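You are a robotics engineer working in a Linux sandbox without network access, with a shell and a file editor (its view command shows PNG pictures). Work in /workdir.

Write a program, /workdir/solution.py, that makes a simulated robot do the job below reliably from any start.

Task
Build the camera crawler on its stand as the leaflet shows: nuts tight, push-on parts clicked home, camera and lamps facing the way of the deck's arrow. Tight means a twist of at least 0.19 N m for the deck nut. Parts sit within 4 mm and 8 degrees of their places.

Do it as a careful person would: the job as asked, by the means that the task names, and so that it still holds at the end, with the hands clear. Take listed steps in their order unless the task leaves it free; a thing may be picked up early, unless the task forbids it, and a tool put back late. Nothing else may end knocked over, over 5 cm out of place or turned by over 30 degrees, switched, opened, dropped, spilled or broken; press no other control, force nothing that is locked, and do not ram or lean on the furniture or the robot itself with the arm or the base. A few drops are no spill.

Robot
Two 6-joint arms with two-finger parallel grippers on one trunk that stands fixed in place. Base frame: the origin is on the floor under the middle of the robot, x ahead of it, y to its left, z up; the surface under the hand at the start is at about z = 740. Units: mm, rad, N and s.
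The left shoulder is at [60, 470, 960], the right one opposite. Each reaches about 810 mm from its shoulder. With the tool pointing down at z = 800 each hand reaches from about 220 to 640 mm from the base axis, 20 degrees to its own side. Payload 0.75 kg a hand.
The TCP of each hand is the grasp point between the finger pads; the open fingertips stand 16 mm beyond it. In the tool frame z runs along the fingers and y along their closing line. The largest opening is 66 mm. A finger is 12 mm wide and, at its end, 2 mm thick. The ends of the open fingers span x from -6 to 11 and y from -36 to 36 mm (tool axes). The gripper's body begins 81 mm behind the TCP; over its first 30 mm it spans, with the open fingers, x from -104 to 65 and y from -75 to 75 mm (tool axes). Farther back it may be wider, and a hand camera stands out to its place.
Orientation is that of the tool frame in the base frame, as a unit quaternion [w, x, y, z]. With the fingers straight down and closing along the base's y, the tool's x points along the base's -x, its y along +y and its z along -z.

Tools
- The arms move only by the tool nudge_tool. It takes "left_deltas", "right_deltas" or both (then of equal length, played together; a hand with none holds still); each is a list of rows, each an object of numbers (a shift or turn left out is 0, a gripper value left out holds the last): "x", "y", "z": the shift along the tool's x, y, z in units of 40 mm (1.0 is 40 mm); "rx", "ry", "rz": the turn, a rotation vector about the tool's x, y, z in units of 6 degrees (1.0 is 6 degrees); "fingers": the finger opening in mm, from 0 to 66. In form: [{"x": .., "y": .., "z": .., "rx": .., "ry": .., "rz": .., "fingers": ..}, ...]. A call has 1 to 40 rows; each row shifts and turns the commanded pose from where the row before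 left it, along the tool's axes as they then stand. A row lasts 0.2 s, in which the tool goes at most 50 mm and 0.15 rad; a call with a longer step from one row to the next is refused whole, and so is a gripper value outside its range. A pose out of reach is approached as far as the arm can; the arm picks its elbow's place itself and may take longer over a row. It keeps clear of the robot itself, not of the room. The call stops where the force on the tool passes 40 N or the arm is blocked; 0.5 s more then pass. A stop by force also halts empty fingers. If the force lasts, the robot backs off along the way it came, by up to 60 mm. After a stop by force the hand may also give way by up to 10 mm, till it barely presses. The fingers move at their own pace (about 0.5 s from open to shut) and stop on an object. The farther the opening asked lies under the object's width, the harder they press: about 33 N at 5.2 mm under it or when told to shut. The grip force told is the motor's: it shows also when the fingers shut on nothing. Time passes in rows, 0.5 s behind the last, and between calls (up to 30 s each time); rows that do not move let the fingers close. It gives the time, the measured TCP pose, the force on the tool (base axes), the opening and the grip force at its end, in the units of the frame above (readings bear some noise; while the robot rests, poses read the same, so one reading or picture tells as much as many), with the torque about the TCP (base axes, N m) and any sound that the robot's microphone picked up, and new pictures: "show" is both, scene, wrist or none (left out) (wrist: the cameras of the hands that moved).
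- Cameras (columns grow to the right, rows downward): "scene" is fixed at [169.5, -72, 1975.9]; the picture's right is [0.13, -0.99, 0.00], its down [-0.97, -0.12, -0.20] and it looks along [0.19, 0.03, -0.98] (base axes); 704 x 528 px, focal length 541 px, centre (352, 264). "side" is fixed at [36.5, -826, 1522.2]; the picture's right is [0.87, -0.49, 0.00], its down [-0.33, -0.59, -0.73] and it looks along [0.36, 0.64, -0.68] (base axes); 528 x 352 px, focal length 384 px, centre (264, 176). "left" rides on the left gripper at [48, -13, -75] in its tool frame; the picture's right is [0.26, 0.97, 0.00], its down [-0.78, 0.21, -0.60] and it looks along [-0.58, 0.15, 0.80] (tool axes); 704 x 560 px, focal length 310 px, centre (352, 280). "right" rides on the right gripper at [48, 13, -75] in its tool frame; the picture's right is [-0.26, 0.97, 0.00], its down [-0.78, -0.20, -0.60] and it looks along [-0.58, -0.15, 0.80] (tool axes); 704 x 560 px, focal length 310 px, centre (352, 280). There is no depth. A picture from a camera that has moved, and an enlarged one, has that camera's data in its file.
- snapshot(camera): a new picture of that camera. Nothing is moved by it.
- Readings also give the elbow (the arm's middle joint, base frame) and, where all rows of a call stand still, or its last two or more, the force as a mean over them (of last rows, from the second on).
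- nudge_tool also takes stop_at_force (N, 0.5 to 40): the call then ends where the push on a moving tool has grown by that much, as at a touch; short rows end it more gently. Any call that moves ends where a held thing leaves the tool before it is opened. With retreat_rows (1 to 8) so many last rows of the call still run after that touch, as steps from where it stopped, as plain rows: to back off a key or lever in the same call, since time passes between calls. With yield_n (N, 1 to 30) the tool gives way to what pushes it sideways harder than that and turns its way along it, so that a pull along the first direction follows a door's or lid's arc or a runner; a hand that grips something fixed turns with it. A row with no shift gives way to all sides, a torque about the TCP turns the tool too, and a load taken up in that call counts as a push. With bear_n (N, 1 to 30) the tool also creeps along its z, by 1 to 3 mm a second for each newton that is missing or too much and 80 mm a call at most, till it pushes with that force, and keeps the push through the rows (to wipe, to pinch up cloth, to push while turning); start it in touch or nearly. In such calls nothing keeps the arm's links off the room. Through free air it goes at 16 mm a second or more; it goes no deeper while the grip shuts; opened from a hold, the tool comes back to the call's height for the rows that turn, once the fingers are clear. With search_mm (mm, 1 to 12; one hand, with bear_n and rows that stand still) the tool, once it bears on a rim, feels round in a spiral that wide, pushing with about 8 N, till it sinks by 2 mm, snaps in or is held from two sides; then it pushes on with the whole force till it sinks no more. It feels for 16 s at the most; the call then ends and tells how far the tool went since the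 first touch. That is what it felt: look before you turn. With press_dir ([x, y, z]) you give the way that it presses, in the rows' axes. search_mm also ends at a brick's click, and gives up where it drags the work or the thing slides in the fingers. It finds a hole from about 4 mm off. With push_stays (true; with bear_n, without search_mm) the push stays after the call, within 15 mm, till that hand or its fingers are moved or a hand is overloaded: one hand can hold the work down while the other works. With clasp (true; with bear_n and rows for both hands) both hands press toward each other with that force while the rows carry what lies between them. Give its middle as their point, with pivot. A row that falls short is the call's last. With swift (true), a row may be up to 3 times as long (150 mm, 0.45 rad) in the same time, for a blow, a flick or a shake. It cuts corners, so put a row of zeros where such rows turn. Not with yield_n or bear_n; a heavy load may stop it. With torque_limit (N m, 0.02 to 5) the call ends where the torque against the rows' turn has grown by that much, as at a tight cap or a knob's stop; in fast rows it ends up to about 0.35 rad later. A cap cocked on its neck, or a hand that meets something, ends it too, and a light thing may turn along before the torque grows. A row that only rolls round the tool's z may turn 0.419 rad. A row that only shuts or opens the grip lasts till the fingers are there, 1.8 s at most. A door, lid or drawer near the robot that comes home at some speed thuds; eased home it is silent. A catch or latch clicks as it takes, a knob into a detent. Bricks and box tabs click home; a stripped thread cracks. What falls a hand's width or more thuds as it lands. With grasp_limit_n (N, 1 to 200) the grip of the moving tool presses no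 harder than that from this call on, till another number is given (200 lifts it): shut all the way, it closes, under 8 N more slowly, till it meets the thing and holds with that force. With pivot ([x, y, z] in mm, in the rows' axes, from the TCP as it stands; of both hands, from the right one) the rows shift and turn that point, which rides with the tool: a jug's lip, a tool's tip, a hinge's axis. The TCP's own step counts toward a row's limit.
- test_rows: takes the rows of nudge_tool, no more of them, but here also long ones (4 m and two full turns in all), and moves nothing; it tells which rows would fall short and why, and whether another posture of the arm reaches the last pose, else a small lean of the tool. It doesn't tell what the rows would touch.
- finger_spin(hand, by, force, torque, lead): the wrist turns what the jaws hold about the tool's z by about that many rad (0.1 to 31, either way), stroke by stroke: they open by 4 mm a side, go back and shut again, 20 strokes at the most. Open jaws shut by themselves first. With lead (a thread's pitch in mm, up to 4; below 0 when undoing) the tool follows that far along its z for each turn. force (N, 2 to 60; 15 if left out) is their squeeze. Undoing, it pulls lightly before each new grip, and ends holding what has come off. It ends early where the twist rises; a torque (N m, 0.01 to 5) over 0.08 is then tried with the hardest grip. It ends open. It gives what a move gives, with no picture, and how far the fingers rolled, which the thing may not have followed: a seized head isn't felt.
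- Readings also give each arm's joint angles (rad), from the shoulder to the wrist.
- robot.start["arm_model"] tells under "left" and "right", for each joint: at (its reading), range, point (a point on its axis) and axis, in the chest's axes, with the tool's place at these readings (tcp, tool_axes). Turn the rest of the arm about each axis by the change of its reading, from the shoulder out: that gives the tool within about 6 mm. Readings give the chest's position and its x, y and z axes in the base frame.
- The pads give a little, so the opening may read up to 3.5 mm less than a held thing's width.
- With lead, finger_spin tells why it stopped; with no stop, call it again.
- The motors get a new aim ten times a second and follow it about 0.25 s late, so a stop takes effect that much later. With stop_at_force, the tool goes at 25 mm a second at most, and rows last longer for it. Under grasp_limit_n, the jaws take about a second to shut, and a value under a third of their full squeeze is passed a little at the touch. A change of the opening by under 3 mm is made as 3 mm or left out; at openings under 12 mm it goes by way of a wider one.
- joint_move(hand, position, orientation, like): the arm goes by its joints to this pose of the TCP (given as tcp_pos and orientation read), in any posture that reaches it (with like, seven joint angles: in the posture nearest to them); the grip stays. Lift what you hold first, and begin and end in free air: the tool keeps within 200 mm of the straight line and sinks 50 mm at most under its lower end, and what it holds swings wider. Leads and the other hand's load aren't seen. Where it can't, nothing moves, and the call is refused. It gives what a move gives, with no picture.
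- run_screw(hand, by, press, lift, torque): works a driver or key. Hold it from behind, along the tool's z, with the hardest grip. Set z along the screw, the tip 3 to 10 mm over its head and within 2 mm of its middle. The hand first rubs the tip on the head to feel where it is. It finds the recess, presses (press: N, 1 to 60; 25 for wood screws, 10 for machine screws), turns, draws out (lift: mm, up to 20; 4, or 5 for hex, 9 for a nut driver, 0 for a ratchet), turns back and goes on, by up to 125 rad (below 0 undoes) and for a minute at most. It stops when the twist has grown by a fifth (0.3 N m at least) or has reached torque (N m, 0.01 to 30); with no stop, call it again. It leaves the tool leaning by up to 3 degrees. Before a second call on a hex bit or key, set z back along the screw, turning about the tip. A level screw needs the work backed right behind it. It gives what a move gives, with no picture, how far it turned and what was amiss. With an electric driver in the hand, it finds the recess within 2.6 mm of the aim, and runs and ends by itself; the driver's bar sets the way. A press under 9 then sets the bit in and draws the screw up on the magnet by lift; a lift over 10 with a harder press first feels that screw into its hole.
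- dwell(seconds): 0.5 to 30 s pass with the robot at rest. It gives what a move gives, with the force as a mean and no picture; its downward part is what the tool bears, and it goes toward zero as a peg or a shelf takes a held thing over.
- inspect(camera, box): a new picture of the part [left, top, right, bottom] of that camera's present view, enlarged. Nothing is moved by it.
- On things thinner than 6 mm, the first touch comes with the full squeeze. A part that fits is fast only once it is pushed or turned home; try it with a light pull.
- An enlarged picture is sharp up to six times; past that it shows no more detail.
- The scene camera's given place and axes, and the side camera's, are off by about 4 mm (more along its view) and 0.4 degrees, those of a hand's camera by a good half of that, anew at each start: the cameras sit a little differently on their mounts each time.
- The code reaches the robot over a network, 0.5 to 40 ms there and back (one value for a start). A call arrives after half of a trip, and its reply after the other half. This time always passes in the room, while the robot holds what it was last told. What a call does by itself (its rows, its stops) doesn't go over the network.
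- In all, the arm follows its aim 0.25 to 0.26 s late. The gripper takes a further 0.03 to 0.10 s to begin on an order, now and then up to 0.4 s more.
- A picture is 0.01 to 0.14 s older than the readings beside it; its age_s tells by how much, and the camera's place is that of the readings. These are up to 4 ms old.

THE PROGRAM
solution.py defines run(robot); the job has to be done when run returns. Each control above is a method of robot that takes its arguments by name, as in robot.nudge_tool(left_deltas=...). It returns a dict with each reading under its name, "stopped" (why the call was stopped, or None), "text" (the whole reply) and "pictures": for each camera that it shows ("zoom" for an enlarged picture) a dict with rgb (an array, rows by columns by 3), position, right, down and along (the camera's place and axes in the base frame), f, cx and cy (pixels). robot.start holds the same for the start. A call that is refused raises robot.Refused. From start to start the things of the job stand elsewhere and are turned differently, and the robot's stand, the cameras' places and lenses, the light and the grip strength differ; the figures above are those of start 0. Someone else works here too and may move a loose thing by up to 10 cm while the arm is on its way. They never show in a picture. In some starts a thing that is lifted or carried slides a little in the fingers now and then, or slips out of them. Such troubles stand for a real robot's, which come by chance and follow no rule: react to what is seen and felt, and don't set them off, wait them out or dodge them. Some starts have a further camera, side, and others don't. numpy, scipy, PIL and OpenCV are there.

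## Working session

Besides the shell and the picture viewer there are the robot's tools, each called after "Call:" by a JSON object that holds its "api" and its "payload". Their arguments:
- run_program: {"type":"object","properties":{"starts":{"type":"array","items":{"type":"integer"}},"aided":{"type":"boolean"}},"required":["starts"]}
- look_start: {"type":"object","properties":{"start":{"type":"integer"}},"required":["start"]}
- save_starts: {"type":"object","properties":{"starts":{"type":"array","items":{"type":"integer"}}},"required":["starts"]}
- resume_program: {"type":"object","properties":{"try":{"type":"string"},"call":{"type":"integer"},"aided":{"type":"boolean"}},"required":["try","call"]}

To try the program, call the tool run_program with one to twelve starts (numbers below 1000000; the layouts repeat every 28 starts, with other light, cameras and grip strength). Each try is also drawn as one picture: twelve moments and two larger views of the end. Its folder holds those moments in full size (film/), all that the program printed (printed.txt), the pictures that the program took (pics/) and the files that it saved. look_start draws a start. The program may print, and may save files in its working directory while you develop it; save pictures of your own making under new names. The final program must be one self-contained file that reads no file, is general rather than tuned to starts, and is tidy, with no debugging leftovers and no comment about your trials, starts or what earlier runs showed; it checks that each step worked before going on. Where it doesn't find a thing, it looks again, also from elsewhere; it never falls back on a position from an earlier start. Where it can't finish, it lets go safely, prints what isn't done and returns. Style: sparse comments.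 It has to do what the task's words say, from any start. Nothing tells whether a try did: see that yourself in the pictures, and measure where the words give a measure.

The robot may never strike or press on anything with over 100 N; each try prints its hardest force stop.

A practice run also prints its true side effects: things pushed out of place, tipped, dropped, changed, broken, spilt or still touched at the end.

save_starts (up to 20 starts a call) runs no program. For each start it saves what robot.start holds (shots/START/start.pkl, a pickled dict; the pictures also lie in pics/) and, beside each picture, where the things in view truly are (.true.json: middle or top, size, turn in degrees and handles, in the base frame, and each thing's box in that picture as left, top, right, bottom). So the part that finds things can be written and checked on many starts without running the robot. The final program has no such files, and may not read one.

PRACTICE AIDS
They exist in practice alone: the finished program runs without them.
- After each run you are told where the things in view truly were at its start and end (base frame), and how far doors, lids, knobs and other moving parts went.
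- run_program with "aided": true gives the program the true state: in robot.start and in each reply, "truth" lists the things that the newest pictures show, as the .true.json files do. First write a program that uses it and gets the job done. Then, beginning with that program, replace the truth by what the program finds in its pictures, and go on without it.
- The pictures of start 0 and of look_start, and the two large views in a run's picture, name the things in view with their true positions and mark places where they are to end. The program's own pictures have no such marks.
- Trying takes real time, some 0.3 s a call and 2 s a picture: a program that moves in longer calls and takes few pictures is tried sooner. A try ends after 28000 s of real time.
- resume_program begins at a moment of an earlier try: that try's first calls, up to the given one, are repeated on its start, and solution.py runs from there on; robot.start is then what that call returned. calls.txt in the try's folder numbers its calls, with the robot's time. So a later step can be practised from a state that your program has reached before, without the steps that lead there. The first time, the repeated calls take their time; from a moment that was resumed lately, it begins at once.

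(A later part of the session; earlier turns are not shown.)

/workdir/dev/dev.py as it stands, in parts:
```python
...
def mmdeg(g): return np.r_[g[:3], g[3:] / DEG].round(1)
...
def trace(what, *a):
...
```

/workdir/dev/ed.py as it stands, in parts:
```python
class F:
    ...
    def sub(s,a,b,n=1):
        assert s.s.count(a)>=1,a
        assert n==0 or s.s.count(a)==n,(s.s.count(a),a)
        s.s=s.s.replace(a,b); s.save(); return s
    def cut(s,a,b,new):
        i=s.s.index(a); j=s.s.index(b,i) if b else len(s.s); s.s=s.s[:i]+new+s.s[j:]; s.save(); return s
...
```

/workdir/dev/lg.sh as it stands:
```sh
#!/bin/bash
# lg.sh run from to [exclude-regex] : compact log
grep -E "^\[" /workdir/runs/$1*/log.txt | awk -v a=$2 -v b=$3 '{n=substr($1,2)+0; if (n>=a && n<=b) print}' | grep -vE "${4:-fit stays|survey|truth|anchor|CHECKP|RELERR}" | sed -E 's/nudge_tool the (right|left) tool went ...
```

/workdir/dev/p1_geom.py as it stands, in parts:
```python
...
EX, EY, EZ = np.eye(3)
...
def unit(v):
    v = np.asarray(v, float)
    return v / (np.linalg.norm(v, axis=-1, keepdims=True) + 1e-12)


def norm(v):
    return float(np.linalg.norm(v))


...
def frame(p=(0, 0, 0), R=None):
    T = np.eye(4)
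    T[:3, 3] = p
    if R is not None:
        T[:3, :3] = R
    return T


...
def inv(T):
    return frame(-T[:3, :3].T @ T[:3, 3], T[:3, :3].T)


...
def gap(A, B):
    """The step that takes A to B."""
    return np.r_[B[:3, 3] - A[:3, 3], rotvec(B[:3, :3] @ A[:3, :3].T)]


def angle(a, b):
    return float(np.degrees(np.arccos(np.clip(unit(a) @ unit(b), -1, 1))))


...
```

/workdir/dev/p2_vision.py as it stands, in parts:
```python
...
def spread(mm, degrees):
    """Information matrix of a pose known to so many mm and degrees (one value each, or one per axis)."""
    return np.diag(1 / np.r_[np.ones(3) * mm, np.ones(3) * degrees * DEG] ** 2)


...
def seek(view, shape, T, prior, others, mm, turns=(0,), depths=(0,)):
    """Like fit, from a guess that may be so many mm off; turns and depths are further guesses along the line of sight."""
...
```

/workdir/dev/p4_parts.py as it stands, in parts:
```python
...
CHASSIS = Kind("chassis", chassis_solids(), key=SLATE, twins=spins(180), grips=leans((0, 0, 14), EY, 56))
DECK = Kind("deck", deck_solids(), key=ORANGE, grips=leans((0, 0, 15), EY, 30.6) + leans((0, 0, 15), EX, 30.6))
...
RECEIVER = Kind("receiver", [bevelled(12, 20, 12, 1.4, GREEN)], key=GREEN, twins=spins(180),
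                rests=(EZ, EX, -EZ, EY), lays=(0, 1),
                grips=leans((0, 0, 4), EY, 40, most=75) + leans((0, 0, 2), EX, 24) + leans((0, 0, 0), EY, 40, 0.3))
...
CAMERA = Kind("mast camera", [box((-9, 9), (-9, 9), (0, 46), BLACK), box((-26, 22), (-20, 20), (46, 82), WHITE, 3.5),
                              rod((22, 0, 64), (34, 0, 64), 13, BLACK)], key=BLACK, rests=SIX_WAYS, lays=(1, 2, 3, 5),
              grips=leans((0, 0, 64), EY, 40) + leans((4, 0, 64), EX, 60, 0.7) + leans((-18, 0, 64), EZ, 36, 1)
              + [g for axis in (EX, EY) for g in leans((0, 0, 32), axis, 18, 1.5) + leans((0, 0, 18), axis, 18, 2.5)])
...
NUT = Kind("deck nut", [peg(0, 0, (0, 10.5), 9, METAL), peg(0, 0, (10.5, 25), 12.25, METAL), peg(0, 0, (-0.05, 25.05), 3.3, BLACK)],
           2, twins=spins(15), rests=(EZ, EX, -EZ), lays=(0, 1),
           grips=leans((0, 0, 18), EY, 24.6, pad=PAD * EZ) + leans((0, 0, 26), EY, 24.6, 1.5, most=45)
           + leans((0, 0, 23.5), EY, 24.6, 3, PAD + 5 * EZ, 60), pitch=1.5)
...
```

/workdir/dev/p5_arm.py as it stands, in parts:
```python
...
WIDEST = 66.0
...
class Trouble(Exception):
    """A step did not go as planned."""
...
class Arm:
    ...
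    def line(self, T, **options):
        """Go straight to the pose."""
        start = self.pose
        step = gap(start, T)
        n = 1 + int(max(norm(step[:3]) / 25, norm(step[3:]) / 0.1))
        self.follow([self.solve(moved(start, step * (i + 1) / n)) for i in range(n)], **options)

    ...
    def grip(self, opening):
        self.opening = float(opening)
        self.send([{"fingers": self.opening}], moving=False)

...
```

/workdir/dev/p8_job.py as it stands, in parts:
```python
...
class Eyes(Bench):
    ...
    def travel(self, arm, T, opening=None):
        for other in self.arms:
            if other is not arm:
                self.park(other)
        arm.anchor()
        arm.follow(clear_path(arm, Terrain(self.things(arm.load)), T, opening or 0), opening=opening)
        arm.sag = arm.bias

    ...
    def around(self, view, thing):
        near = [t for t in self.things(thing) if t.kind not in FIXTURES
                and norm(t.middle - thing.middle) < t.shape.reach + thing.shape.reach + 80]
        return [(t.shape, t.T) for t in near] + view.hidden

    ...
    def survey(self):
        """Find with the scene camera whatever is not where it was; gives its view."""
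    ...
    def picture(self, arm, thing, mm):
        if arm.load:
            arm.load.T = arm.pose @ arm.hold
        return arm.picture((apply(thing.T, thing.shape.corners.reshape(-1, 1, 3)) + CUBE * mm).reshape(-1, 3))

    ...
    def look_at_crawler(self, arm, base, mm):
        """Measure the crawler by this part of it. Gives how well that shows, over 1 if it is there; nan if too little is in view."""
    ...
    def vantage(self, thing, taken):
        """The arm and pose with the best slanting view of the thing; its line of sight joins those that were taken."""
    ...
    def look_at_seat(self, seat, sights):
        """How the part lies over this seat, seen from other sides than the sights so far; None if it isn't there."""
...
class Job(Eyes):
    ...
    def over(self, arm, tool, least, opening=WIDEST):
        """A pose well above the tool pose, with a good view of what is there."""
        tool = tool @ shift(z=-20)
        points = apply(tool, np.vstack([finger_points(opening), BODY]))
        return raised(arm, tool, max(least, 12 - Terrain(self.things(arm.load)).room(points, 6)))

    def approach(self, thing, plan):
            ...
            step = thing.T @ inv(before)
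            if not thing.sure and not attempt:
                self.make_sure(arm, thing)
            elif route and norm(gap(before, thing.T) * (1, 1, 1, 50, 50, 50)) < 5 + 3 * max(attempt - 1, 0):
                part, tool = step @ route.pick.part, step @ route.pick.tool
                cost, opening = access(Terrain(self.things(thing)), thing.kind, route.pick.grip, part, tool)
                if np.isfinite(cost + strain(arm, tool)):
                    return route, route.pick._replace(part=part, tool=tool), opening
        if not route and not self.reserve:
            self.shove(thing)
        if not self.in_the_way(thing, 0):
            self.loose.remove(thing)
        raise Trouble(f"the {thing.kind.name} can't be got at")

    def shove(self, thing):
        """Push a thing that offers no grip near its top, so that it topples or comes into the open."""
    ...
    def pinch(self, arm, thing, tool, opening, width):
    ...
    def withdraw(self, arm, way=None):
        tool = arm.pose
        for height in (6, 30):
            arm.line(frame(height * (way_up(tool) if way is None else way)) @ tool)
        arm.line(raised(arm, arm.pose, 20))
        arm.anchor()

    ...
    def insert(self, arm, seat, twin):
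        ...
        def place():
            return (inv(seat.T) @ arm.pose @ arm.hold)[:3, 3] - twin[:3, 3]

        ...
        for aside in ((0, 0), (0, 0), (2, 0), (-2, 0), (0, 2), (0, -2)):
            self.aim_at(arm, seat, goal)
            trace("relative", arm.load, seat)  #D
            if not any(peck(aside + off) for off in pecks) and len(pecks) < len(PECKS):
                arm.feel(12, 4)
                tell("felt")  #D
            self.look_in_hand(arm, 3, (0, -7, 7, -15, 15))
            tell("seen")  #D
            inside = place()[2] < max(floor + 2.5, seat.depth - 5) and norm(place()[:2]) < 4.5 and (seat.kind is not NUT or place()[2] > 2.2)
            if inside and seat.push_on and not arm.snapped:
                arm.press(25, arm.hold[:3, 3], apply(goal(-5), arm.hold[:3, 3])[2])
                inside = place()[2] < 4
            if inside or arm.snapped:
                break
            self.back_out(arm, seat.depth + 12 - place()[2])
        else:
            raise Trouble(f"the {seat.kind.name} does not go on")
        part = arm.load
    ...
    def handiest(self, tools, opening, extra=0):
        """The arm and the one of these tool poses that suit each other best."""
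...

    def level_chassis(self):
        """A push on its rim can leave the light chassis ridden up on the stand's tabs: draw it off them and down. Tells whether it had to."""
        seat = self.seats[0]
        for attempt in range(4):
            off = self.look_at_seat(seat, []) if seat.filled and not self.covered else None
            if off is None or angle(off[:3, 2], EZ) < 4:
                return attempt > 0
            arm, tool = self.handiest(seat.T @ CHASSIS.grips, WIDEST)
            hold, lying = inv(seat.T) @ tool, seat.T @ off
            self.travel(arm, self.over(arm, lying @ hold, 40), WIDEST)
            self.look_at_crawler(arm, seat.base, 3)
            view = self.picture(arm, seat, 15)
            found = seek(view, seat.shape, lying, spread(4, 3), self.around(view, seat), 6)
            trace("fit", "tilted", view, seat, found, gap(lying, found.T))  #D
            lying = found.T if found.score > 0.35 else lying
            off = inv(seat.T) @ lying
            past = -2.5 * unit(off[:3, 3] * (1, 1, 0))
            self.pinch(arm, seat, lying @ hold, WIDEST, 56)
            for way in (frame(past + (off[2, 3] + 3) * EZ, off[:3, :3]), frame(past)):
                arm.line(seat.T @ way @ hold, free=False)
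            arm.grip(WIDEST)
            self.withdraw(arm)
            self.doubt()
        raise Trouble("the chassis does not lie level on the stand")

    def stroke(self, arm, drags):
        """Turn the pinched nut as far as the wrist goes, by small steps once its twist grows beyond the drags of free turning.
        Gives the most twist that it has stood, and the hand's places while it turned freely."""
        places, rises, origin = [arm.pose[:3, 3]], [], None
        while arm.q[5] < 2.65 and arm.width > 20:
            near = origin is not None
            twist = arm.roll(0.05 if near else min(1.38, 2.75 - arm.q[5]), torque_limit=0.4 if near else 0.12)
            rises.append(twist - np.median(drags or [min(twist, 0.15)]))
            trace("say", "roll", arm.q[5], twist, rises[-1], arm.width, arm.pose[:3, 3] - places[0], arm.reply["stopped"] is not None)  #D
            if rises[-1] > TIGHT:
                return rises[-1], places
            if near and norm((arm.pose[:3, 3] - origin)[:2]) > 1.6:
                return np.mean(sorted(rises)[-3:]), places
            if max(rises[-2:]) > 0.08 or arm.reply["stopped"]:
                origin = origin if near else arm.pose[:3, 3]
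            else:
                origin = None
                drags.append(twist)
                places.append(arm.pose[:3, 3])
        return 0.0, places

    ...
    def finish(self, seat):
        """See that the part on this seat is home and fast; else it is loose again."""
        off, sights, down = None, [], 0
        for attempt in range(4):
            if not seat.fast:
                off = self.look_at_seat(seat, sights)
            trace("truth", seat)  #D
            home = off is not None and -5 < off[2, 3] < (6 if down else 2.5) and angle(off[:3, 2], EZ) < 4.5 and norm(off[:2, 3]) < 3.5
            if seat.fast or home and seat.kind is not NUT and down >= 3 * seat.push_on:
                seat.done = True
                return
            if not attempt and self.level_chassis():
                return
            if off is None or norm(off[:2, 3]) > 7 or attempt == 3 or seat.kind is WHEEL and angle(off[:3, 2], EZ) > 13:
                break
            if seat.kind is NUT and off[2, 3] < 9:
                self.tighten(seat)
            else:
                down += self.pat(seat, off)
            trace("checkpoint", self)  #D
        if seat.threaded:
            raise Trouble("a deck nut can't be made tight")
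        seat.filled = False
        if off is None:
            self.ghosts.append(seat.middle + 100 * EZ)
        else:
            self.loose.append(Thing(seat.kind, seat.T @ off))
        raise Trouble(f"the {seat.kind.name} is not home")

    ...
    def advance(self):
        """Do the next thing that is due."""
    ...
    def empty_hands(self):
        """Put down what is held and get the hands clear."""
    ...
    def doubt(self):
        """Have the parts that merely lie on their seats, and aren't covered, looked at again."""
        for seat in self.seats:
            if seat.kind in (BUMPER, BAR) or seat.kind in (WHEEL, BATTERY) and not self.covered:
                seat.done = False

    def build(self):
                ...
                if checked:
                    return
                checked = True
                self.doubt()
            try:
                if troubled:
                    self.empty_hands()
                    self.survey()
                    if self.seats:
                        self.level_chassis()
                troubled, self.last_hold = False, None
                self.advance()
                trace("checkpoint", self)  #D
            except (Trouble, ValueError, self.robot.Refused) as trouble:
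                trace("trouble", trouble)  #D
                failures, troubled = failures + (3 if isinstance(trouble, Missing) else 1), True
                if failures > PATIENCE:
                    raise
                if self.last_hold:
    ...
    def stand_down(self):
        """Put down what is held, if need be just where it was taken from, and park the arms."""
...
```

```bash
cd /workdir/dev; cat ed.py mk.sh; cp p8_job.py p8_job.053; python3 - <<'E'
from ed import F
f=F(8)
f.cut('    def level_chassis(self):','    def stroke(self, arm, drags):','''    def level_crawler(self):
        """A push on its end can leave the light crawler ridden up on the stand's tabs: draw it off them and down. Tells whether it had to."""
        stack = [s for s in self.seats if s.filled and s.kind in (CHASSIS, DECK, CAMERA)]
        if not stack or self.covered and not stack[1].done:
            return False
        seat, handle = stack[self.covered], stack[-1]
        width = handle.kind.widths[0]
        opening = min(width + 18, WIDEST)
        for attempt in range(4):
            off = self.look_at_seat(seat, [])
            if off is None or angle(off[:3, 2], EZ) < 3.5:
                return attempt > 0
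            lying = seat.T @ off
            arm, pose = self.vantage(self.station, [])
            if arm and self.covered:
                self.travel(arm, pose, WIDEST)
                self.look_at_crawler(arm, self.station, 15)
            arm, tool = self.handiest(handle.T @ handle.kind.grips[handle.kind.widths == width], opening)
            hold = inv(seat.T) @ tool
            self.travel(arm, self.over(arm, lying @ hold, 40), WIDEST)
            if not self.covered:
                self.look_at_crawler(arm, self.station, 3)
            view = self.picture(arm, seat, 15)
            found = seek(view, seat.shape, lying, spread(4, 3), self.around(view, seat), 6)
            trace("fit", "tilted", view, seat, found, gap(lying, found.T))  #D
            lying = found.T if found.score > 0.35 else lying
            off = inv(seat.T) @ lying
            trace("say", "ridden", mmdeg(gap(np.eye(4), off)))  #D
            past = -(2.5 + 2 * attempt) * unit(off[:3, 3] * (1, 1, 0))
            self.pinch(arm, handle, lying @ hold, opening, width)
            for way in (frame(past + (off[2, 3] + 3) * EZ, off[:3, :3]), frame(past)):
                arm.line(seat.T @ way @ hold, free=False)
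            arm.grip(opening)
            self.withdraw(arm)
            self.doubt()
        raise Trouble("the crawler does not lie level on the stand")

''')
f.sub('self.level_chassis()','self.level_crawler()',0)
f.sub('''                    if self.seats:
                        self.level_crawler()
''','''                    self.level_crawler()
''')
f.sub('''        if not route and not self.reserve:
            self.shove(thing)
''','''        if not route and not self.reserve:
            with suppress(Trouble):
                self.shove(thing)
''')
f.sub('''            inside = place()[2] < max(floor + 2.5, seat.depth - 5) and norm(place()[:2]) < 4.5 and (seat.kind is not NUT or place()[2] > 2.2)
''','''            wide, high = (3.4, 3.8) if seat.kind is RECEIVER else (4.5, max(floor + 2.5, seat.depth - 5))
            inside = norm(place()[:2]) < wide and (2.2 if seat.kind is NUT else -np.inf) < place()[2] < high
''')
E
diff p8_job.053 p8_job.py | head -120; sed -n 49,158p p8_job.py
```

```text
class F:
    def __init__(s,n):
        import glob; s.p=glob.glob(f'/workdir/dev/p{n}_*.py')[0] if isinstance(n,int) else n; s.s=open(s.p).read()
    def sub(s,a,b,n=1):
        assert s.s.count(a)>=1,a
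        assert n==0 or s.s.count(a)==n,(s.s.count(a),a)
        s.s=s.s.replace(a,b); s.save(); return s
    def cut(s,a,b,new):
        i=s.s.index(a); j=s.s.index(b,i) if b else len(s.s); s.s=s.s[:i]+new+s.s[j:]; s.save(); return s
    def save(s): open(s.p,'w').write(s.s)
#!/bin/bash
# mk.sh [try call] [experiment.py] : dev build of solution.py
cd /workdir/dev; (echo 'import os; os.environ["OMP_NUM_THREADS"] = os.environ["OPENBLAS_NUM_THREADS"] = "1"'; cat p[1-9]_*.py dev.py; echo 'cv2.setNumThreads(1)') > ../solution.py
if [ -n "$2" ]; then echo "RESUME = ('$1', $2)" >> ../solution.py; shift 2; fi
if [ -n "$1" ]; then cat $1 >> ../solution.py; fi
python3 -m py_compile ../solution.py
401c401,402
<             self.shove(thing)
---
>             with suppress(Trouble):
>                 self.shove(thing)
669c670,671
<             inside = place()[2] < max(floor + 2.5, seat.depth - 5) and norm(place()[:2]) < 4.5 and (seat.kind is not NUT or place()[2] > 2.2)
---
>             wide, high = (3.4, 3.8) if seat.kind is RECEIVER else (4.5, max(floor + 2.5, seat.depth - 5))
>             inside = norm(place()[:2]) < wide and (2.2 if seat.kind is NUT else -np.inf) < place()[2] < high
714,716c716,723
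<     def level_chassis(self):
<         """A push on its rim can leave the light chassis ridden up on the stand's tabs: draw it off them and down. Tells whether it had to."""
<         seat = self.seats[0]
---
>     def level_crawler(self):
>         """A push on its end can leave the light crawler ridden up on the stand's tabs: draw it off them and down. Tells whether it had to."""
>         stack = [s for s in self.seats if s.filled and s.kind in (CHASSIS, DECK, CAMERA)]
>         if not stack or self.covered and not stack[1].done:
>             return False
>         seat, handle = stack[self.covered], stack[-1]
>         width = handle.kind.widths[0]
>         opening = min(width + 18, WIDEST)
718,719c725,726
<             off = self.look_at_seat(seat, []) if seat.filled and not self.covered else None
<             if off is None or angle(off[:3, 2], EZ) < 4:
---
>             off = self.look_at_seat(seat, [])
>             if off is None or angle(off[:3, 2], EZ) < 3.5:
721,722c728,734
<             arm, tool = self.handiest(seat.T @ CHASSIS.grips, WIDEST)
<             hold, lying = inv(seat.T) @ tool, seat.T @ off
---
>             lying = seat.T @ off
>             arm, pose = self.vantage(self.station, [])
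>             if arm and self.covered:
>                 self.travel(arm, pose, WIDEST)
>                 self.look_at_crawler(arm, self.station, 15)
>             arm, tool = self.handiest(handle.T @ handle.kind.grips[handle.kind.widths == width], opening)
>             hold = inv(seat.T) @ tool
724c736,737
<             self.look_at_crawler(arm, seat.base, 3)
---
>             if not self.covered:
>                 self.look_at_crawler(arm, self.station, 3)
730,731c743,745
<             past = -2.5 * unit(off[:3, 3] * (1, 1, 0))
<             self.pinch(arm, seat, lying @ hold, WIDEST, 56)
---
>             trace("say", "ridden", mmdeg(gap(np.eye(4), off)))  #D
>             past = -(2.5 + 2 * attempt) * unit(off[:3, 3] * (1, 1, 0))
>             self.pinch(arm, handle, lying @ hold, opening, width)
734c748
<             arm.grip(WIDEST)
---
>             arm.grip(opening)
737c751
<         raise Trouble("the chassis does not lie level on the stand")
---
>         raise Trouble("the crawler does not lie level on the stand")
803c817
<             if not attempt and self.level_chassis():
---
>             if not attempt and self.level_crawler():
905,906c919
<                     if self.seats:
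<                         self.level_chassis()
---
>                     self.level_crawler()
    def __init__(self, robot):
        super().__init__([Arm(robot, side) for side in SIDES])
        self.robot, self.scene_error, self.ghosts = robot, np.eye(4), []

    def park(self, arm):
        if arm.miss(parked(arm.side)) > 40:
            arm.follow(clear_path(arm, Terrain(self.things(arm.load)), parked(arm.side), arm.opening))

    def travel(self, arm, T, opening=None):
        for other in self.arms:
            if other is not arm:
                self.park(other)
        arm.anchor()
        arm.follow(clear_path(arm, Terrain(self.things(arm.load)), T, opening or 0), opening=opening)
        arm.sag = arm.bias

    def enlarged(self, camera, whole, zoom):
        """The camera's view of the table, put together from enlarged pictures."""
        uv = whole.pixels(np.array([(x, y, TABLE) for x, y in grid(range(240, 801, 20), range(-620, 861, 20))]))
        uv, size, tiles = uv[((uv > 0) & (uv < whole.size)).all(1)], whole.size / zoom, []
        lo, hi = uv.min(0), np.maximum(uv.max(0), uv.min(0) + size)
        for corner in grid(*(np.linspace(a, b - s, int(np.ceil((b - a) / s))) for a, b, s in zip(lo, hi, size))):
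            corner = np.minimum(corner, whole.size - size)
            if ((uv > corner) & (uv < corner + size)).all(1).sum() > 10:
                box = [float(x) for x in np.r_[corner, corner + size]]
                tiles.append(View.of(self.robot.inspect(camera=camera, box=box)["pictures"]["zoom"]))
        view = mosaic(whole, tiles)
        view.hidden = whole.hidden
        return view

    def overview(self):
        for arm in self.arms:
            self.park(arm)
        picture = self.robot.snapshot(camera="scene")["pictures"]["scene"]
        view = self.enlarged("scene", View.of(picture, white_balance(View.of(picture))), 3)
        view.T = view.T @ self.scene_error
        return view

    def close_views(self):
        """Views from the hands, down on the places where things were last missed and then on the rest of the table."""
        for point in self.ghosts[:-3:-1] + [np.array([x, y, TABLE]) for y in (-150, 150, -450, 450, 700) for x in (380, 600)]:
            choices = []
            for arm in self.arms:
                poses, costs = viewpoints(arm, Terrain(self.things()), point, (260, 320))
                costs = costs - 12 * unit((poses @ arm.mount)[:, :3, 3] - point)[:, 2] + 5 * (poses @ arm.mount)[:, 2, 2]
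                choices += [(cost, arm, pose) for cost, pose in zip(costs, poses)]
            if choices:
                _, arm, pose = min(choices, key=lambda c: c[0])
                self.travel(arm, pose, WIDEST)
                yield self.enlarged(arm.side, arm.picture(), 2)

    def around(self, view, thing):
        near = [t for t in self.things(thing) if t.kind not in FIXTURES
                and norm(t.middle - thing.middle) < t.shape.reach + thing.shape.reach + 80]
        return [(t.shape, t.T) for t in near] + view.hidden

    def stays(self, view, thing):
        found = seek(view, thing.shape, thing.T, spread(3, 2), self.around(view, thing), 4)
        trace("fit", "stays", view, thing, found)  #D
        return found.score > {NUT: 0.5, STAND: 0.3}.get(thing.kind, 0.35) and norm(gap(found.T, thing.T) * (1, 1, 1, 40, 40, 40)) < 6

    def search(self, view, ghosts=()):
        """Look in the view for all that is missing."""
        finder = Finder(view, self.things(), ghosts)
        for again in (False, True):
            for kind in KINDS:
                for thing in finder.find(kind, self.missing(kind)) if self.missing(kind) > 0 else ():
                    thing.vote(view, self.around(view, thing), self.terrain_under(thing))
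                    self.loose.append(thing)
            if again or not self.seats:
                break
            finder.reopen()
        trace("survey", view, self)  #D
        return finder

    def follow_crawler(self, view):
        """Find the crawler again, if it was moved."""
        base = [s for s in self.seats if s.filled and s.kind in (CHASSIS, DECK)][-1]
        if not self.stays(view, base):
            riders = [t for t in self.things(base) if t.on_stand is not None]

            def tried(T, turns):
                others = [(t.shape, T @ inv(base.T) @ t.T) for t in riders]
                return seek(view.shrunk(2), base.shape, T, spread((30, 30, 0.3), (0.2, 0.2, 15)), others, 22, turns)

            rough = max((tried(shift(x, y) @ base.T, (0, -10, 10)) for x, y in grid(*[range(-90, 91, 30)] * 2)), key=lambda f: f.score)
            found = tried(rough.T, (0,))
            trace("fit", "crawler", view, base, found)  #D
            if found.score > 0.35 and found.score > 1.2 * tried(base.T, (0,)).score:
                self.move_crawler(found.T @ inv(base.on_stand))

    def survey(self):
        """Find with the scene camera whatever is not where it was; gives its view."""
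        view, building = self.overview(), any(s.filled for s in self.seats)
        if building:
            self.follow_crawler(view)
        self.loose = [t for t in self.loose if t.kind in FIXTURES or t.kind is STAND and building or self.stays(view, t)]
        if self.missing(STAND):
            self.station, self.seats, self.tow = None, [], None
        finder = self.search(view, self.ghosts[-4:])
        if self.ground is None:
            self.ground = finder.ground()
        return view

    def look_about(self, kinds):
        """Look from the hands for things of these kinds, as long as any are missing."""
        views = self.close_views()
        while any(map(self.missing, kinds)) and (view := next(views, None)):
            self.search(view)
```

```bash
cd /workdir/dev; python3 - <<'E'
from ed import F
f=F(8)
f.sub("past = -(2.5 + 2 * attempt) * unit(off[:3, 3] * (1, 1, 0))","past = -(2.5 + 2 * attempt) * unit(off[:3, 3] * (1, 1, 0) + off[:3, 2] * (30, -30, 0))")
E
cat > x.py <<'E'
def EXPERIMENT(job):
    for _ in range(6):
        try:
            if job.__dict__.get("tr"):
                job.empty_hands(); job.survey(); job.level_crawler()
            job.tr = False
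            job.advance()
        except Trouble as t:
            trace("trouble", t); job.tr = True
        if [s for s in job.seats if s.kind is CAMERA][0].done: break
    job.stand_down()
E
grep -n "EXPERIMENT" -B8 -A12 dev.py | head -80; ./mk.sh 053_start2027 1020 x.py
```

```text
57-            t = R.truth["things"] if isinstance(R.truth, dict) else R.truth
58-            near = lambda thing: min([np.array(x["centre"]) - thing.middle for x in t if NAME.get(x["name"]) is thing.kind], key=norm, default=None)
59-            e1, e2 = near(a[0]), near(a[1].base)
60-            if e1 is not None and e2 is not None: say("RELERR", a[0].kind.name, (e1 - e2).round(1), "tool", ((e1 - e2) @ next(x for x in JOB.arms if x.load).pose[:3, :3]).round(1), "base", e2.round(1))
61-    elif what == "trouble": say("TROUBLE", a[0], "@", [x.name for x in traceback.extract_tb(a[0].__traceback__)][1:], "" if isinstance(a[0], Trouble) else traceback.format_exc())
62-    elif what == "station": say("station", a[0][:2, 3], heading(a[0]), a[1], a[2])
63-    else: say(what, *a)
64-NAME={'work stand':STAND,'crawler chassis':CHASSIS,'crawler deck':DECK,'drive wheel unit':WHEEL,'battery pack':BATTERY,'crawler bumper':BUMPER,'radio receiver':RECEIVER,'mast camera':CAMERA,'deck nut':NUT,'roll bar':BAR}
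65:VERBOSE = False; RESUME = None; EXPERIMENT = None
66-def run(robot):
67-    global R, JOB
68-    global RESUME
69-    if robot.start['clock'] < 1: RESUME = None
70-    if RESUME and not RESUME[1]:
71-        import glob
72-        cks = [(abs(float(l.split("clock ")[1].split()[0]) - robot.start["clock"]), int(l[1:l.index("]")]), p.split("/")[3]) for t in RESUME[0].split(",") for p in glob.glob(f"/workdir/runs/{t}*/log.txt") for l in open(p) if "CHECKPOINT" in l]
73-        RESUME = min(cks)[2], min(cks)[1]; print(min(cks))
74-    R = Counted(robot, RESUME[1] if RESUME else 0)
75-    try:
76-        JOB = Un(open(f"/workdir/runs/{RESUME[0]}/ck{RESUME[1]}.pkl", "rb")).load() if RESUME else Job(R)
77-        if RESUME and RESUME[0] < '035':
--
80-            JOB.tows = 0
81-            for a in JOB.arms: a.sag = np.array([0, -0.022, -0.012, 0, 0, 0]) if a.adrift else a.bias
82-            for t in JOB.loose + JOB.seats:
83-                if t.kind is LAMP: t.votes = np.array([t.votes[0], 0, t.votes[1], 0])
84-        JOB.reserve = getattr(JOB,'reserve',0)
85-        JOB.shunned = {k: v if len(v) == 2 * len(k.grips) else np.zeros(2 * len(k.grips)) for k, v in JOB.shunned.items()}
86-        for x in JOB.seats: x.threaded = getattr(x, 'threaded', False)
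87-        for a in JOB.arms: a.base = getattr(a, 'base', np.eye(4))
88:        (EXPERIMENT or Job.build)(JOB)
89-    except Exception:
90-        say(traceback.format_exc()); print(traceback.format_exc()[-300:])
91:    if not EXPERIMENT: JOB.stand_down()
92-    import resource
93-    print("rss", resource.getrusage(0).ru_maxrss // 1024, "done", sum(s.done for s in JOB.seats), "calls", R.n, f"real {time.time() - T0:.0f} cpu {time.process_time():.0f}", "filled", sum(s.filled for s in JOB.seats))
```

Call:
{"api": "resume_program", "payload": {"try": "053_start2027", "call": 1020}}

```text
start 2027: the program ran to its end; ended at 2220 s after 125 calls; force stops 0; side effects: none; picture: runs/054_start2027/film.png
truly, at the start (base frame, mm): work stand middle [560.0, 325.0, 768.0], turned -21.0 degrees; crawler chassis middle [491.0, 774.0, 778.0], turned -56.0 degrees; drive wheel unit middle [529.0, 99.0, 787.0], turned -90.0 degrees; drive wheel unit middle [529.0, 11.0, 787.0], turned -90.0 degrees; drive wheel unit middle [619.0, 99.0, 787.0], turned -90.0 degrees; drive wheel unit middle [619.0, 11.0, 787.0], turned -90.0 degrees; battery pack middle [411.0, 499.0, 762.0], turned -113.0 degrees; crawler bumper middle [380.0, -214.0, 750.0], turned -72.0 degrees; crawler bumper middle [362.0, -120.0, 759.0], turned -63.0 degrees; crawler deck middle [558.0, 548.0, 769.0], turned 0.0 degrees; roll bar middle [517.0, -63.0, 799.0], turned 0.0 degrees; roll bar middle [517.0, -109.0, 799.0], turned 0.0 degrees; radio receiver middle [353.0, 306.0, 752.0], turned -39.0 degrees; mast camera middle [432.0, 185.0, 760.0], turned -113.0 degrees; deck nut middle [611.0, 200.0, 752.0], turned -17.0 degrees; deck nut middle [332.0, 80.0, 761.0], turned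 -27.0 degrees
truly, at the end (base frame, mm): work stand middle [455.0, 345.0, 768.0], turned 13.0 degrees; crawler chassis middle [464.0, 348.0, 821.0], turned -169.0 degrees; drive wheel unit middle [379.0, 372.0, 822.0], turned -169.0 degrees; drive wheel unit middle [548.0, 323.0, 807.0], turned 12.0 degrees; drive wheel unit middle [531.0, 403.0, 807.0], turned -168.0 degrees; drive wheel unit middle [395.0, 292.0, 822.0], turned 12.0 degrees; battery pack middle [464.0, 347.0, 818.0], turned -169.0 degrees; crawler bumper middle [573.0, 370.0, 800.0], turned -168.0 degrees; crawler bumper middle [353.0, 325.0, 821.0], turned 12.0 degrees; crawler deck middle [467.0, 348.0, 845.0], turned -169.0 degrees; roll bar middle [517.0, -63.0, 799.0], turned 0.0 degrees; roll bar middle [517.0, -109.0, 799.0], turned 0.0 degrees; radio receiver middle [550.0, 364.0, 845.0], turned 12.0 degrees; mast camera middle [432.0, 185.0, 760.0], turned -113.0 degrees; deck nut middle [515.0, 358.0, 846.0], turned -129.0 degrees; deck nut middle [418.0, 338.0, 856.0], turned -7.0 degrees
rss 339 done 11 calls 1145 real 1315 cpu 169 filled 12
```

```bash
cd /workdir/dev; ./lg.sh 054_start2027 1020 1200 "fit stays|survey|truth|anchor|CHECKP|RELERR|heldfar" 170
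```

```text
[1022] base deck 0.26 372 [10.9 1.9 0.1 -0. -0. 0.] at [464.8 347.5 829.9] 
[1023] seated receiver 0.11 98 [-1.1 0.1 0. 0.1 -0.5 -0.5]
[1023] seated receiver 0.20 113 [-15.1 -7. 11.9 -0.1 2.6 -0.1]
[1023] agreement 0.18 [-15.1 -7. 11.9 -0.1 2.6 -0.1]
[1025] base deck 0.23 338 [9.3 5.6 0.4 0. -0. -3.9] at [463.2 351.2 830.2] 
[1026] seated receiver 0.11 100 [0.1 0.5 -2.4 -0.2 0.8 0.3]
[1026] seated receiver 0.67 107 [-13.3 0.9 0.1 -0.4 14.9 -0.1]
[1026] agreement 0.52 [-13.3 0.9 0.1 -0.4 14.9 -0.1]
[1028] base deck 0.20 554 [-0.3 2.1 0.2 0.1 0. -2.] at [453.6 347.8 830.] 
[1029] seated deck 0.19 554 [-1.4 -1.5 2.4 0.2 0.4 -1.4]
[1029] seated deck 0.44 563 [-10.8 -1.1 4.2 0.2 -5.5 -1.1]
[1029] agreement 0.37 [-10.8 -1.1 4.2 0.2 -5.5 -1.1]
[1031] base deck 0.17 538 [11.3 5.5 0.5 0. 0. -4.2] at [465.2 351.2 830.3] 
[1032] seated deck 0.16 558 [-0.8 -0.5 6.7 0.4 -12.4 1.4]
[1032] seated deck 0.39 543 [-11. -0.9 4.6 0.1 -5.4 -1.2]
[1032] agreement 0.35 [-11. -0.9 4.6 0.1 -5.4 -1.2]
[1034] base deck 0.22 633 [10.6 1. -0.1 -0. 0. 0.8] at [464.4 346.6 829.7] 
[1035] seated deck 0.20 588 [-0.8 1.3 1.1 1.5 0.7 1.1]
[1035] seated deck 0.40 589 [-10.8 -0.5 4.7 0.1 -5.5 -1.1]
[1035] agreement 0.35 [-10.8 -0.5 4.7 0.1 -5.5 -1.1]
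[1035] TROUBLE the crawler is not where it was 
[1047] crawler deck 0.51 730 [15.8 3.6 0. -0. 0. -1.1] at [469.7 349.2 829.9] 
[1049] base deck 0.18 533 [10.8 5. 0.1 -0. -0. -3.4] at [464.7 350.6 829.9] 
[1050] seated deck 0.11 574 [-0.6 0.9 8.5 -0.4 -11.7 0.5]
[1050] seated deck 0.37 551 [-10.8 -0.9 4.3 0.2 -5.4 -1.2]
[1050] agreement 0.31 [-10.8 -0.9 4.3 0.2 -5.4 -1.2]
[1052] base deck 0.17 554 [9.8 3.6 0.3 0. 0. -2.] at [463.6 349.3 830.1] 
[1053] seated deck 0.19 528 [-1. -1.2 3.3 0.2 0.6 -1.3]
[1053] seated deck 0.43 557 [-10.2 -0.8 4.4 0.2 -5.5 -1.1]
[1053] agreement 0.34 [-10.8 -0.9 4.3 0.2 -5.4 -1.2]
[1055] base deck 0.21 601 [1.9 -0.6 -0. -0. 0. 0.7] at [455.8 345.1 829.8] 
[1056] seated deck 0.20 576 [-0.7 1.3 0.6 1.7 0.7 1.]
[1056] seated deck 0.39 595 [-10.8 -0.6 4.5 0.2 -5.5 -1.1]
[1056] agreement 0.34 [-10.8 -0.6 4.5 0.2 -5.5 -1.1]
[1056] TROUBLE the crawler is not where it was 
[1068] crawler deck 0.51 730 [15.8 3.6 0. -0. 0. -1.1] at [469.6 349.2 829.9] 
[1070] base deck 0.18 534 [11. 5.3 0.2 0. -0. -3.4] at [464.9 351. 830.] 
[1071] seated deck 0.11 567 [-0.5 0.7 9.3 -1. -12. 0.6]
[1071] seated deck 0.37 552 [-10.8 -1.1 4.4 0.2 -5.4 -1.2]
[1071] agreement 0.31 [-10.8 -1.1 4.4 0.2 -5.4 -1.2]
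[1073] base deck 0.21 547 [-0.2 1.8 0.3 0. 0.1 -1.9] at [453.6 347.4 830.1] 
[1074] seated deck 0.17 522 [-1.1 -1.3 2.4 0.5 0.5 -0.8]
[1074] seated deck 0.42 558 [-10.8 -0.7 4.2 0.3 -5.4 -1.2]
[1074] agreement 0.33 [-10.8 -1.1 4.4 0.2 -5.4 -1.2]
[1076] base deck 0.20 614 [2.2 -0.7 0.1 -0. 0. 0.7] at [456.1 344.9 829.9] 
[1077] seated deck 0.20 582 [-0.9 1.4 0.7 1.6 0.6 0.9]
[1077] seated deck 0.40 592 [-10.9 -0.4 4.5 0.2 -5.5 -1.1]
[1077] agreement 0.34 [-10.8 -1.1 4.4 0.2 -5.4 -1.2]
[1077] TROUBLE the crawler is not where it was 
[1089] crawler deck 0.51 730 [15.8 3.6 0. -0. 0. -1.1] at [469.6 349.2 829.9] 
[1091] base deck 0.18 534 [10.8 5.2 0.2 0. -0. -3.3] at [464.7 350.8 830.] 
[1092] seated deck 0.12 566 [-0.5 0.8 9. -0.5 -11.8 0.6]
[1092] seated deck 0.38 549 [-10.7 -1. 4.4 0.1 -5.4 -1.2]
[1092] agreement 0.32 [-10.7 -1. 4.4 0.1 -5.4 -1.2]
[1094] base deck 0.20 543 [-0.6 1.8 0.3 0. 0.1 -1.9] at [453.3 347.5 830.1] 
[1095] seated deck 0.18 528 [-0.9 -1.4 2.5 0.2 0.3 -1.3]
[1095] seated deck 0.44 555 [-10.4 -0.8 4.3 0.2 -5.5 -1.2]
[1095] agreement 0.35 [-10.7 -1. 4.4 0.1 -5.4 -1.2]
[1097] base deck 0.21 612 [2.1 -0.7 0. -0. 0. 0.7] at [456. 344.9 829.8] 
[1098] seated deck 0.20 581 [-0.7 1.3 0.8 1.6 0.8 1.]
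[1098] seated deck 0.40 588 [-10.8 -0.4 4.4 0.2 -5.5 -1.1]
[1098] agreement 0.35 [-10.7 -1. 4.4 0.1 -5.4 -1.2]
[1098] TROUBLE the crawler is not where it was 
[1110] crawler deck 0.51 730 [15.8 3.6 0. -0. 0. -1.1] at [469.7 349.2 829.9] 
[1112] base deck 0.18 535 [11.3 5.2 0.1 0. 0. -3.4] at [465.2 350.8 829.9] 
[1113] seated deck 0.15 575 [-0.3 0.5 10.5 -3.3 -11.6 0.2]
[1113] seated deck 0.37 551 [-10.9 -0.9 4.4 0.1 -5.4 -1.2]
[1113] agreement 0.32 [-10.9 -0.9 4.4 0.1 -5.4 -1.2]
[1115] base deck 0.20 543 [-0.5 1.9 0.4 0. 0.1 -1.9] at [453.3 347.6 830.2] 
[1116] seated deck 0.18 523 [-1.1 -1.5 2.7 0.3 0.4 -1.1]
[1116] seated deck 0.43 554 [-10.7 -0.8 4.4 0.3 -5.4 -1.2]
[1116] agreement 0.34 [-10.7 -0.8 4.4 0.3 -5.4 -1.2]
[1118] base deck 0.20 615 [1.9 -0.8 -0. -0. 0. 0.7] at [455.7 344.9 829.8] 
[1119] seated deck 0.22 561 [-0.7 -0.3 4.6 0.5 -4.6 -0.7]
[1119] seated deck 0.39 595 [-10.7 -0.6 4.5 0.2 -5.5 -1.1]
[1119] agreement 0.34 [-10.7 -0.8 4.4 0.3 -5.4 -1.2]
[1119] TROUBLE the crawler is not where it was 
[1131] crawler deck 0.51 730 [15.8 3.6 0. -0. 0. -1.1] at [469.6 349.2 829.9] 
[1133] base deck 0.19 533 [11. 5.1 0.1 0. 0. -3.4] at [464.8 350.7 829.9] 
[1134] seated deck 0.15 570 [-0.4 0.5 10.1 -3.1 -11.5 0.2]
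[1134] seated deck 0.37 551 [-10.8 -0.9 4.3 0.1 -5.4 -1.2]
[1134] agreement 0.31 [-10.8 -0.9 4.3 0.1 -5.4 -1.2]
[1136] base deck 0.19 549 [-0.2 1.8 0.4 0. 0.1 -2.] at [453.7 347.5 830.2] 
[1137] seated deck 0.19 537 [-1.3 -1.3 2.6 0.3 0.3 -1.3]
[1137] seated deck 0.42 556 [-10.6 -0.8 4.4 0.3 -5.4 -1.1]
[1137] agreement 0.34 [-10.6 -0.8 4.4 0.3 -5.4 -1.1]
[1139] base deck 0.21 612 [2. -0.8 0.1 -0. 0. 0.7] at [455.9 344.8 829.9] 
[1140] seated deck 0.21 582 [-0.9 1.4 0.9 1.6 0.6 1.]
[1140] seated deck 0.39 590 [-10.7 -0.5 4.5 0.2 -5.5 -1.1]
[1140] agreement 0.34 [-10.7 -0.5 4.5 0.2 -5.5 -1.1]
[1140] TROUBLE the crawler is not where it was 
```

```bash
cd /workdir/dev; python3 - <<'E'
from ed import F
f=F(8)
f.sub('''        if not there:
            raise Trouble("the crawler is not where it was")
        return best[1] if best[0] > 0.3 else None''','''        if not there and seat is not base:
            raise Trouble("the crawler is not where it was")
        return best[1] if best[0] > (0.23 if seat is base else 0.3) else None''')
E
sed -i 's/range(6)/range(5)/' x.py; ./mk.sh 053_start2027 1020 x.py
```

```text
(no output)
```

Call:
{"api": "resume_program", "payload": {"try": "053_start2027", "call": 1020}}

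```text
start 2027: the program ran to its end; ended at 2310 s after 206 calls; force stops 0; side effects: none; picture: runs/055_start2027/film.png
truly, at the start (base frame, mm): work stand middle [560.0, 325.0, 768.0], turned -21.0 degrees; crawler chassis middle [491.0, 774.0, 778.0], turned -56.0 degrees; drive wheel unit middle [529.0, 99.0, 787.0], turned -90.0 degrees; drive wheel unit middle [529.0, 11.0, 787.0], turned -90.0 degrees; drive wheel unit middle [619.0, 99.0, 787.0], turned -90.0 degrees; drive wheel unit middle [619.0, 11.0, 787.0], turned -90.0 degrees; battery pack middle [411.0, 499.0, 762.0], turned -113.0 degrees; crawler bumper middle [380.0, -214.0, 750.0], turned -72.0 degrees; crawler bumper middle [362.0, -120.0, 759.0], turned -63.0 degrees; crawler deck middle [558.0, 548.0, 769.0], turned 0.0 degrees; roll bar middle [517.0, -63.0, 799.0], turned 0.0 degrees; roll bar middle [517.0, -109.0, 799.0], turned 0.0 degrees; radio receiver middle [353.0, 306.0, 752.0], turned -39.0 degrees; mast camera middle [432.0, 185.0, 760.0], turned -113.0 degrees; deck nut middle [611.0, 200.0, 752.0], turned -17.0 degrees; deck nut middle [332.0, 80.0, 761.0], turned -27.0 degrees
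truly, at the end (base frame, mm): work stand middle [455.0, 345.0, 768.0], turned 13.0 degrees; crawler chassis middle [455.0, 345.0, 816.0], turned -167.0 degrees; drive wheel unit middle [369.0, 367.0, 810.0], turned -167.0 degrees; drive wheel unit middle [540.0, 323.0, 810.0], turned 13.0 degrees; drive wheel unit middle [521.0, 402.0, 810.0], turned -167.0 degrees; drive wheel unit middle [388.0, 288.0, 810.0], turned 13.0 degrees; crawler bumper middle [564.0, 371.0, 806.0], turned -167.0 degrees; crawler bumper middle [345.0, 319.0, 806.0], turned 13.0 degrees; crawler deck middle [455.0, 345.0, 841.0], turned -168.0 degrees; roll bar middle [517.0, -63.0, 799.0], turned 0.0 degrees; roll bar middle [517.0, -109.0, 799.0], turned 0.0 degrees; radio receiver middle [538.0, 363.0, 849.0], turned 13.0 degrees; mast camera middle [432.0, 185.0, 760.0], turned -113.0 degrees; deck nut middle [503.0, 356.0, 846.0], turned -127.0 degrees; deck nut middle [406.0, 334.0, 846.0], turned -5.0 degrees; head lamp middle [523.0, -196.0, 752.0], turned -25.0 degrees
rss 337 done 11 calls 1226 real 363 cpu 141 filled 11
```

```bash
cd /workdir/dev; ./lg.sh 055_start2027 1020 1300 "fit stays|survey|truth|anchor|CHECKP|RELERR|heldfar|fit held" 170
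```

```text
[1022] base deck 0.27 381 [10.9 2.1 0.2 -0. -0. 0.] at [464.7 347.7 830.] 
[1023] seated receiver 0.11 98 [-1. 0.1 0. 0.1 -0.5 -0.3]
[1023] seated receiver 0.23 100 [-14.6 -7.9 11. -4.6 0.9 -0.8]
[1023] agreement 0.20 [-14.6 -7.9 11. -4.6 0.9 -0.8]
[1025] base deck 0.21 341 [9.5 5.6 0.4 0. 0. -3.9] at [463.4 351.3 830.2] 
[1026] seated receiver 0.11 100 [0.2 0.5 -2.4 -0.3 1.2 0.4]
[1026] seated receiver 0.67 107 [-13.4 0.9 0.1 -0.3 15. -0.1]
[1026] agreement 0.53 [-13.4 0.9 0.1 -0.3 15. -0.1]
[1028] base deck 0.19 549 [-0.1 2.1 0.3 0. 0.1 -1.9] at [453.8 347.7 830.1] 
[1029] seated deck 0.19 546 [-1.3 -1.5 2.5 0.2 0.5 -1.4]
[1029] seated deck 0.43 562 [-10.7 -1. 4.3 0.3 -5.5 -1.2]
[1029] agreement 0.37 [-10.7 -1. 4.3 0.3 -5.5 -1.2]
[1031] base deck 0.19 535 [10.3 5.3 0.2 -0. -0. -3.2] at [464.1 351. 830.] 
[1032] seated deck 0.16 557 [-0.8 -0.4 6.5 0.7 -11.3 1.]
[1032] seated deck 0.38 541 [-11. -1. 4.5 0.1 -5.4 -1.2]
[1032] agreement 0.35 [-11. -1. 4.5 0.1 -5.4 -1.2]
[1034] base deck 0.21 611 [2.4 -0.7 0. -0. 0. 0.7] at [456.3 344.9 829.8] 
[1035] seated deck 0.20 590 [-0.9 1.4 0.8 1.7 0.7 1.]
[1035] seated deck 0.40 596 [-10.9 -0.5 4.6 0.2 -5.4 -1.1]
[1035] agreement 0.35 [-11. -1. 4.5 0.1 -5.4 -1.2]
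[1037] base stand 0.35 161 [2.8 -0.6 -0.3 -0.1 -0. 1.3] at [456.6 345.1 739.7] 
[1039] tilted deck 0.52 306 [0. 0. -0.3 -0.1 -0.1 0.1] at [464.4 348.9 834.1] 
[1039] ridden [-8.4 -1.7 4.6 0. -5.4 -2.4]
[1046] pinch 29.80 30.60 [-0.2 0.2 -0.2 0.2 0.1 -0.]
[1054] base deck 0.54 556 [-2.6 0.1 0.2 -0. 0. -0.8] at [454. 345.4 830.] 
[1055] seated deck 0.52 575 [-0. 0. -0. 0. -0.1 -0.]
[1057] base deck 0.30 354 [0.3 -0.1 0.1 -0. 0. 0.] at [454.3 345.3 829.9] 
[1058] seated bumper 0.47 150 [0.6 -1.8 0.4 -0.6 0.4 0.6]
[1058] seated bumper 0.46 150 [0.8 -1.8 0. -0. 0.4 0.9]
[1058] agreement 0.46 [0.6 -1.8 0.4 -0.6 0.4 0.6]
[1060] base deck 0.39 385 [-0.5 0.1 -0.1 -0.1 0. -0.] at [453.8 345.5 829.7] 
[1061] seated bumper 0.53 152 [0.6 -1.6 0.6 0.4 0.3 1.3]
[1063] base deck 0.35 380 [0.7 0.1 0.2 0. 0. -0.] at [454.4 345.6 830.] 
[1064] seated bumper 0.64 148 [1.1 1.2 0.9 -0.9 0.5 1.5]
[1066] base deck 0.48 213 [-0.4 0.3 0.1 0. -0. -0.] at [454.1 345.9 829.9] 
[1067] seated receiver 0.41 119 [-0.3 -0. 3.5 -0.3 10.9 1.]
[1067] seated receiver 0.27 108 [-1.5 -2.6 1.9 -6.5 -8.5 8.]
[1067] agreement 0.40 [-0.3 -0. 3.5 -0.3 10.9 1.]
[1069] base deck 0.35 470 [-0.2 -0.2 0.3 -0.1 0. 0.1] at [453.8 345.6 830.1] 
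[1070] seated receiver 0.50 115 [-1. 0.4 2.2 -0. 14. 0.8]
[1072] base deck 0.45 583 [-0.1 0.1 -0.3 -0.1 -0. -0.1] at [453.7 345.7 829.5] 
[1073] seated deck 0.45 587 [-0. -0. -0. 0.1 0. -0.]
[1073] seated deck 0.45 586 [-0. -0. 0. 0.1 0. -0.]
[1073] agreement 0.45 [-0. -0. -0. 0.1 0. -0.]
[1075] base deck 0.45 611 [-0.1 0.7 0. -0. -0. -0.] at [453.7 346.5 829.8] 
[1076] seated deck 0.45 596 [-0.1 0.3 0. 0. 0. -0.]
[1076] seated deck 0.45 594 [-0.1 0.3 0. 0. 0. -0.]
[1076] agreement 0.45 [-0.1 0.3 0. 0. 0. -0.]
[1079] push 5 13.28 [-0.1 -0.1 1.9] 11.60
[1080] push 5 9.16 [0.3 -0.3 2.4] 11.60
[1081] push 5 8.15 [3.8 -1.1 7.4] 11.60
[1082] push 9 7.82 [0.1 0.2 12.5] 11.60
[1083] push 13 7.62 [4.1 -0.9 17.7] 11.60
[1084] push 17 7.29 [5.2 -1.1 22.2] 11.60
[1085] push 21 7.17 [2.5 -0.2 24.9] 11.60
[1086] push 25 6.28 [7.3 -2. 28.] 11.60
[1087] pat 2.83
[1092] base deck 0.39 440 [-0. -0.9 -0.1 -0.1 0. 0.1] at [453.7 345.6 829.7] 
[1093] seated receiver 0.53 132 [-2.2 0.4 4.5 0.1 13.5 0.8]
[1097] push 5 15.09 [0.5 -0.7 2.4] 11.80
[1098] push 5 10.61 [-0.2 -1.4 4.] 11.80
[1099] push 5 8.42 [-0.2 -0.2 5.3] 11.80
[1100] push 5 8.32 [-3. 1.5 6.5] 11.80
[1101] push 9 8.03 [-3.5 2.1 13.3] 11.80
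[1102] push 13 7.93 [-0.2 0.2 16.8] 11.80
[1103] push 17 7.83 [-4.4 1.1 19.] 11.80
[1104] push 21 7.62 [-2. 0.7 23.1] 11.80
[1105] push 25 6.74 [5.3 -1. 27.8] 11.80
[1106] pat 3.42
[1111] base deck 0.55 203 [-0.1 -0.1 -0.1 -0. 0. -0.] at [453.6 345.5 829.7] 
[1112] seated receiver 0.63 122 [-1.3 -0.3 4. 0.3 19.7 0.6]
[1115] push 5 15.33 [0.1 -0.2 2.3] 12.00
[1116] push 5 10.92 [0.5 0. 1.6] 12.00
[1117] push 5 8.46 [0.5 -0.1 5.6] 12.00
[1118] push 5 8.36 [-1. 0.4 6.8] 12.00
[1119] push 9 8.06 [-0.9 -0.7 13.] 12.00
[1120] push 13 7.76 [2.1 -1.5 17.3] 12.00
[1121] push 17 7.55 [2. -0.1 22.1] 12.00
[1122] push 21 7.33 [-1.1 -0.5 24.6] 12.00
[1123] push 25 6.81 [1.7 -0.3 26.7] 12.00
[1124] pat 3.25
[1129] base deck 0.39 150 [0.6 -0.1 0.2 0. -0. 0.2] at [454.2 345.4 830.] 
[1130] seated receiver 0.43 115 [-0.2 -0.3 3.6 0.8 12. -0.4]
[1130] seated receiver 0.25 107 [-2.8 0.3 1.7 2.2 -8.4 -2.6]
[1130] agreement 0.42 [-0.2 -0.3 3.6 0.8 12. -0.4]
[1132] base deck 0.43 275 [-0.3 -0. -0.1 -0. -0. -0.1] at [453.9 345.4 829.7] 
[1133] seated receiver 0.57 91 [-0.9 -0.8 3.8 0.1 19.1 0.4]
[1133] TROUBLE the receiver is not home 
[1147] base deck 0.45 615 [0. 0.6 0.1 -0. -0. -0.1] at [453.9 346. 829.9] 
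[1148] seated deck 0.46 598 [-0. 0.1 0. 0.1 0. -0.]
[1148] seated deck 0.46 598 [-0. 0.1 0. 0.1 0. -0.]
[1148] agreement 0.46 [-0. 0.1 0. 0.1 0. -0.]
[1150] base deck 0.49 637 [0. -0.8 0.1 -0. 0. 0.1] at [454. 345.2 829.9] 
[1151] seated deck 0.46 619 [0. -0. -0.1 0.1 -0.1 -0.]
[1151] seated deck 0.45 615 [0. -0.1 -0. 0. -0.1 -0.]
[1151] agreement 0.46 [0. -0. -0.1 0.1 -0.1 -0.]
[1221] TROUBLE a receiver can't be found 
```

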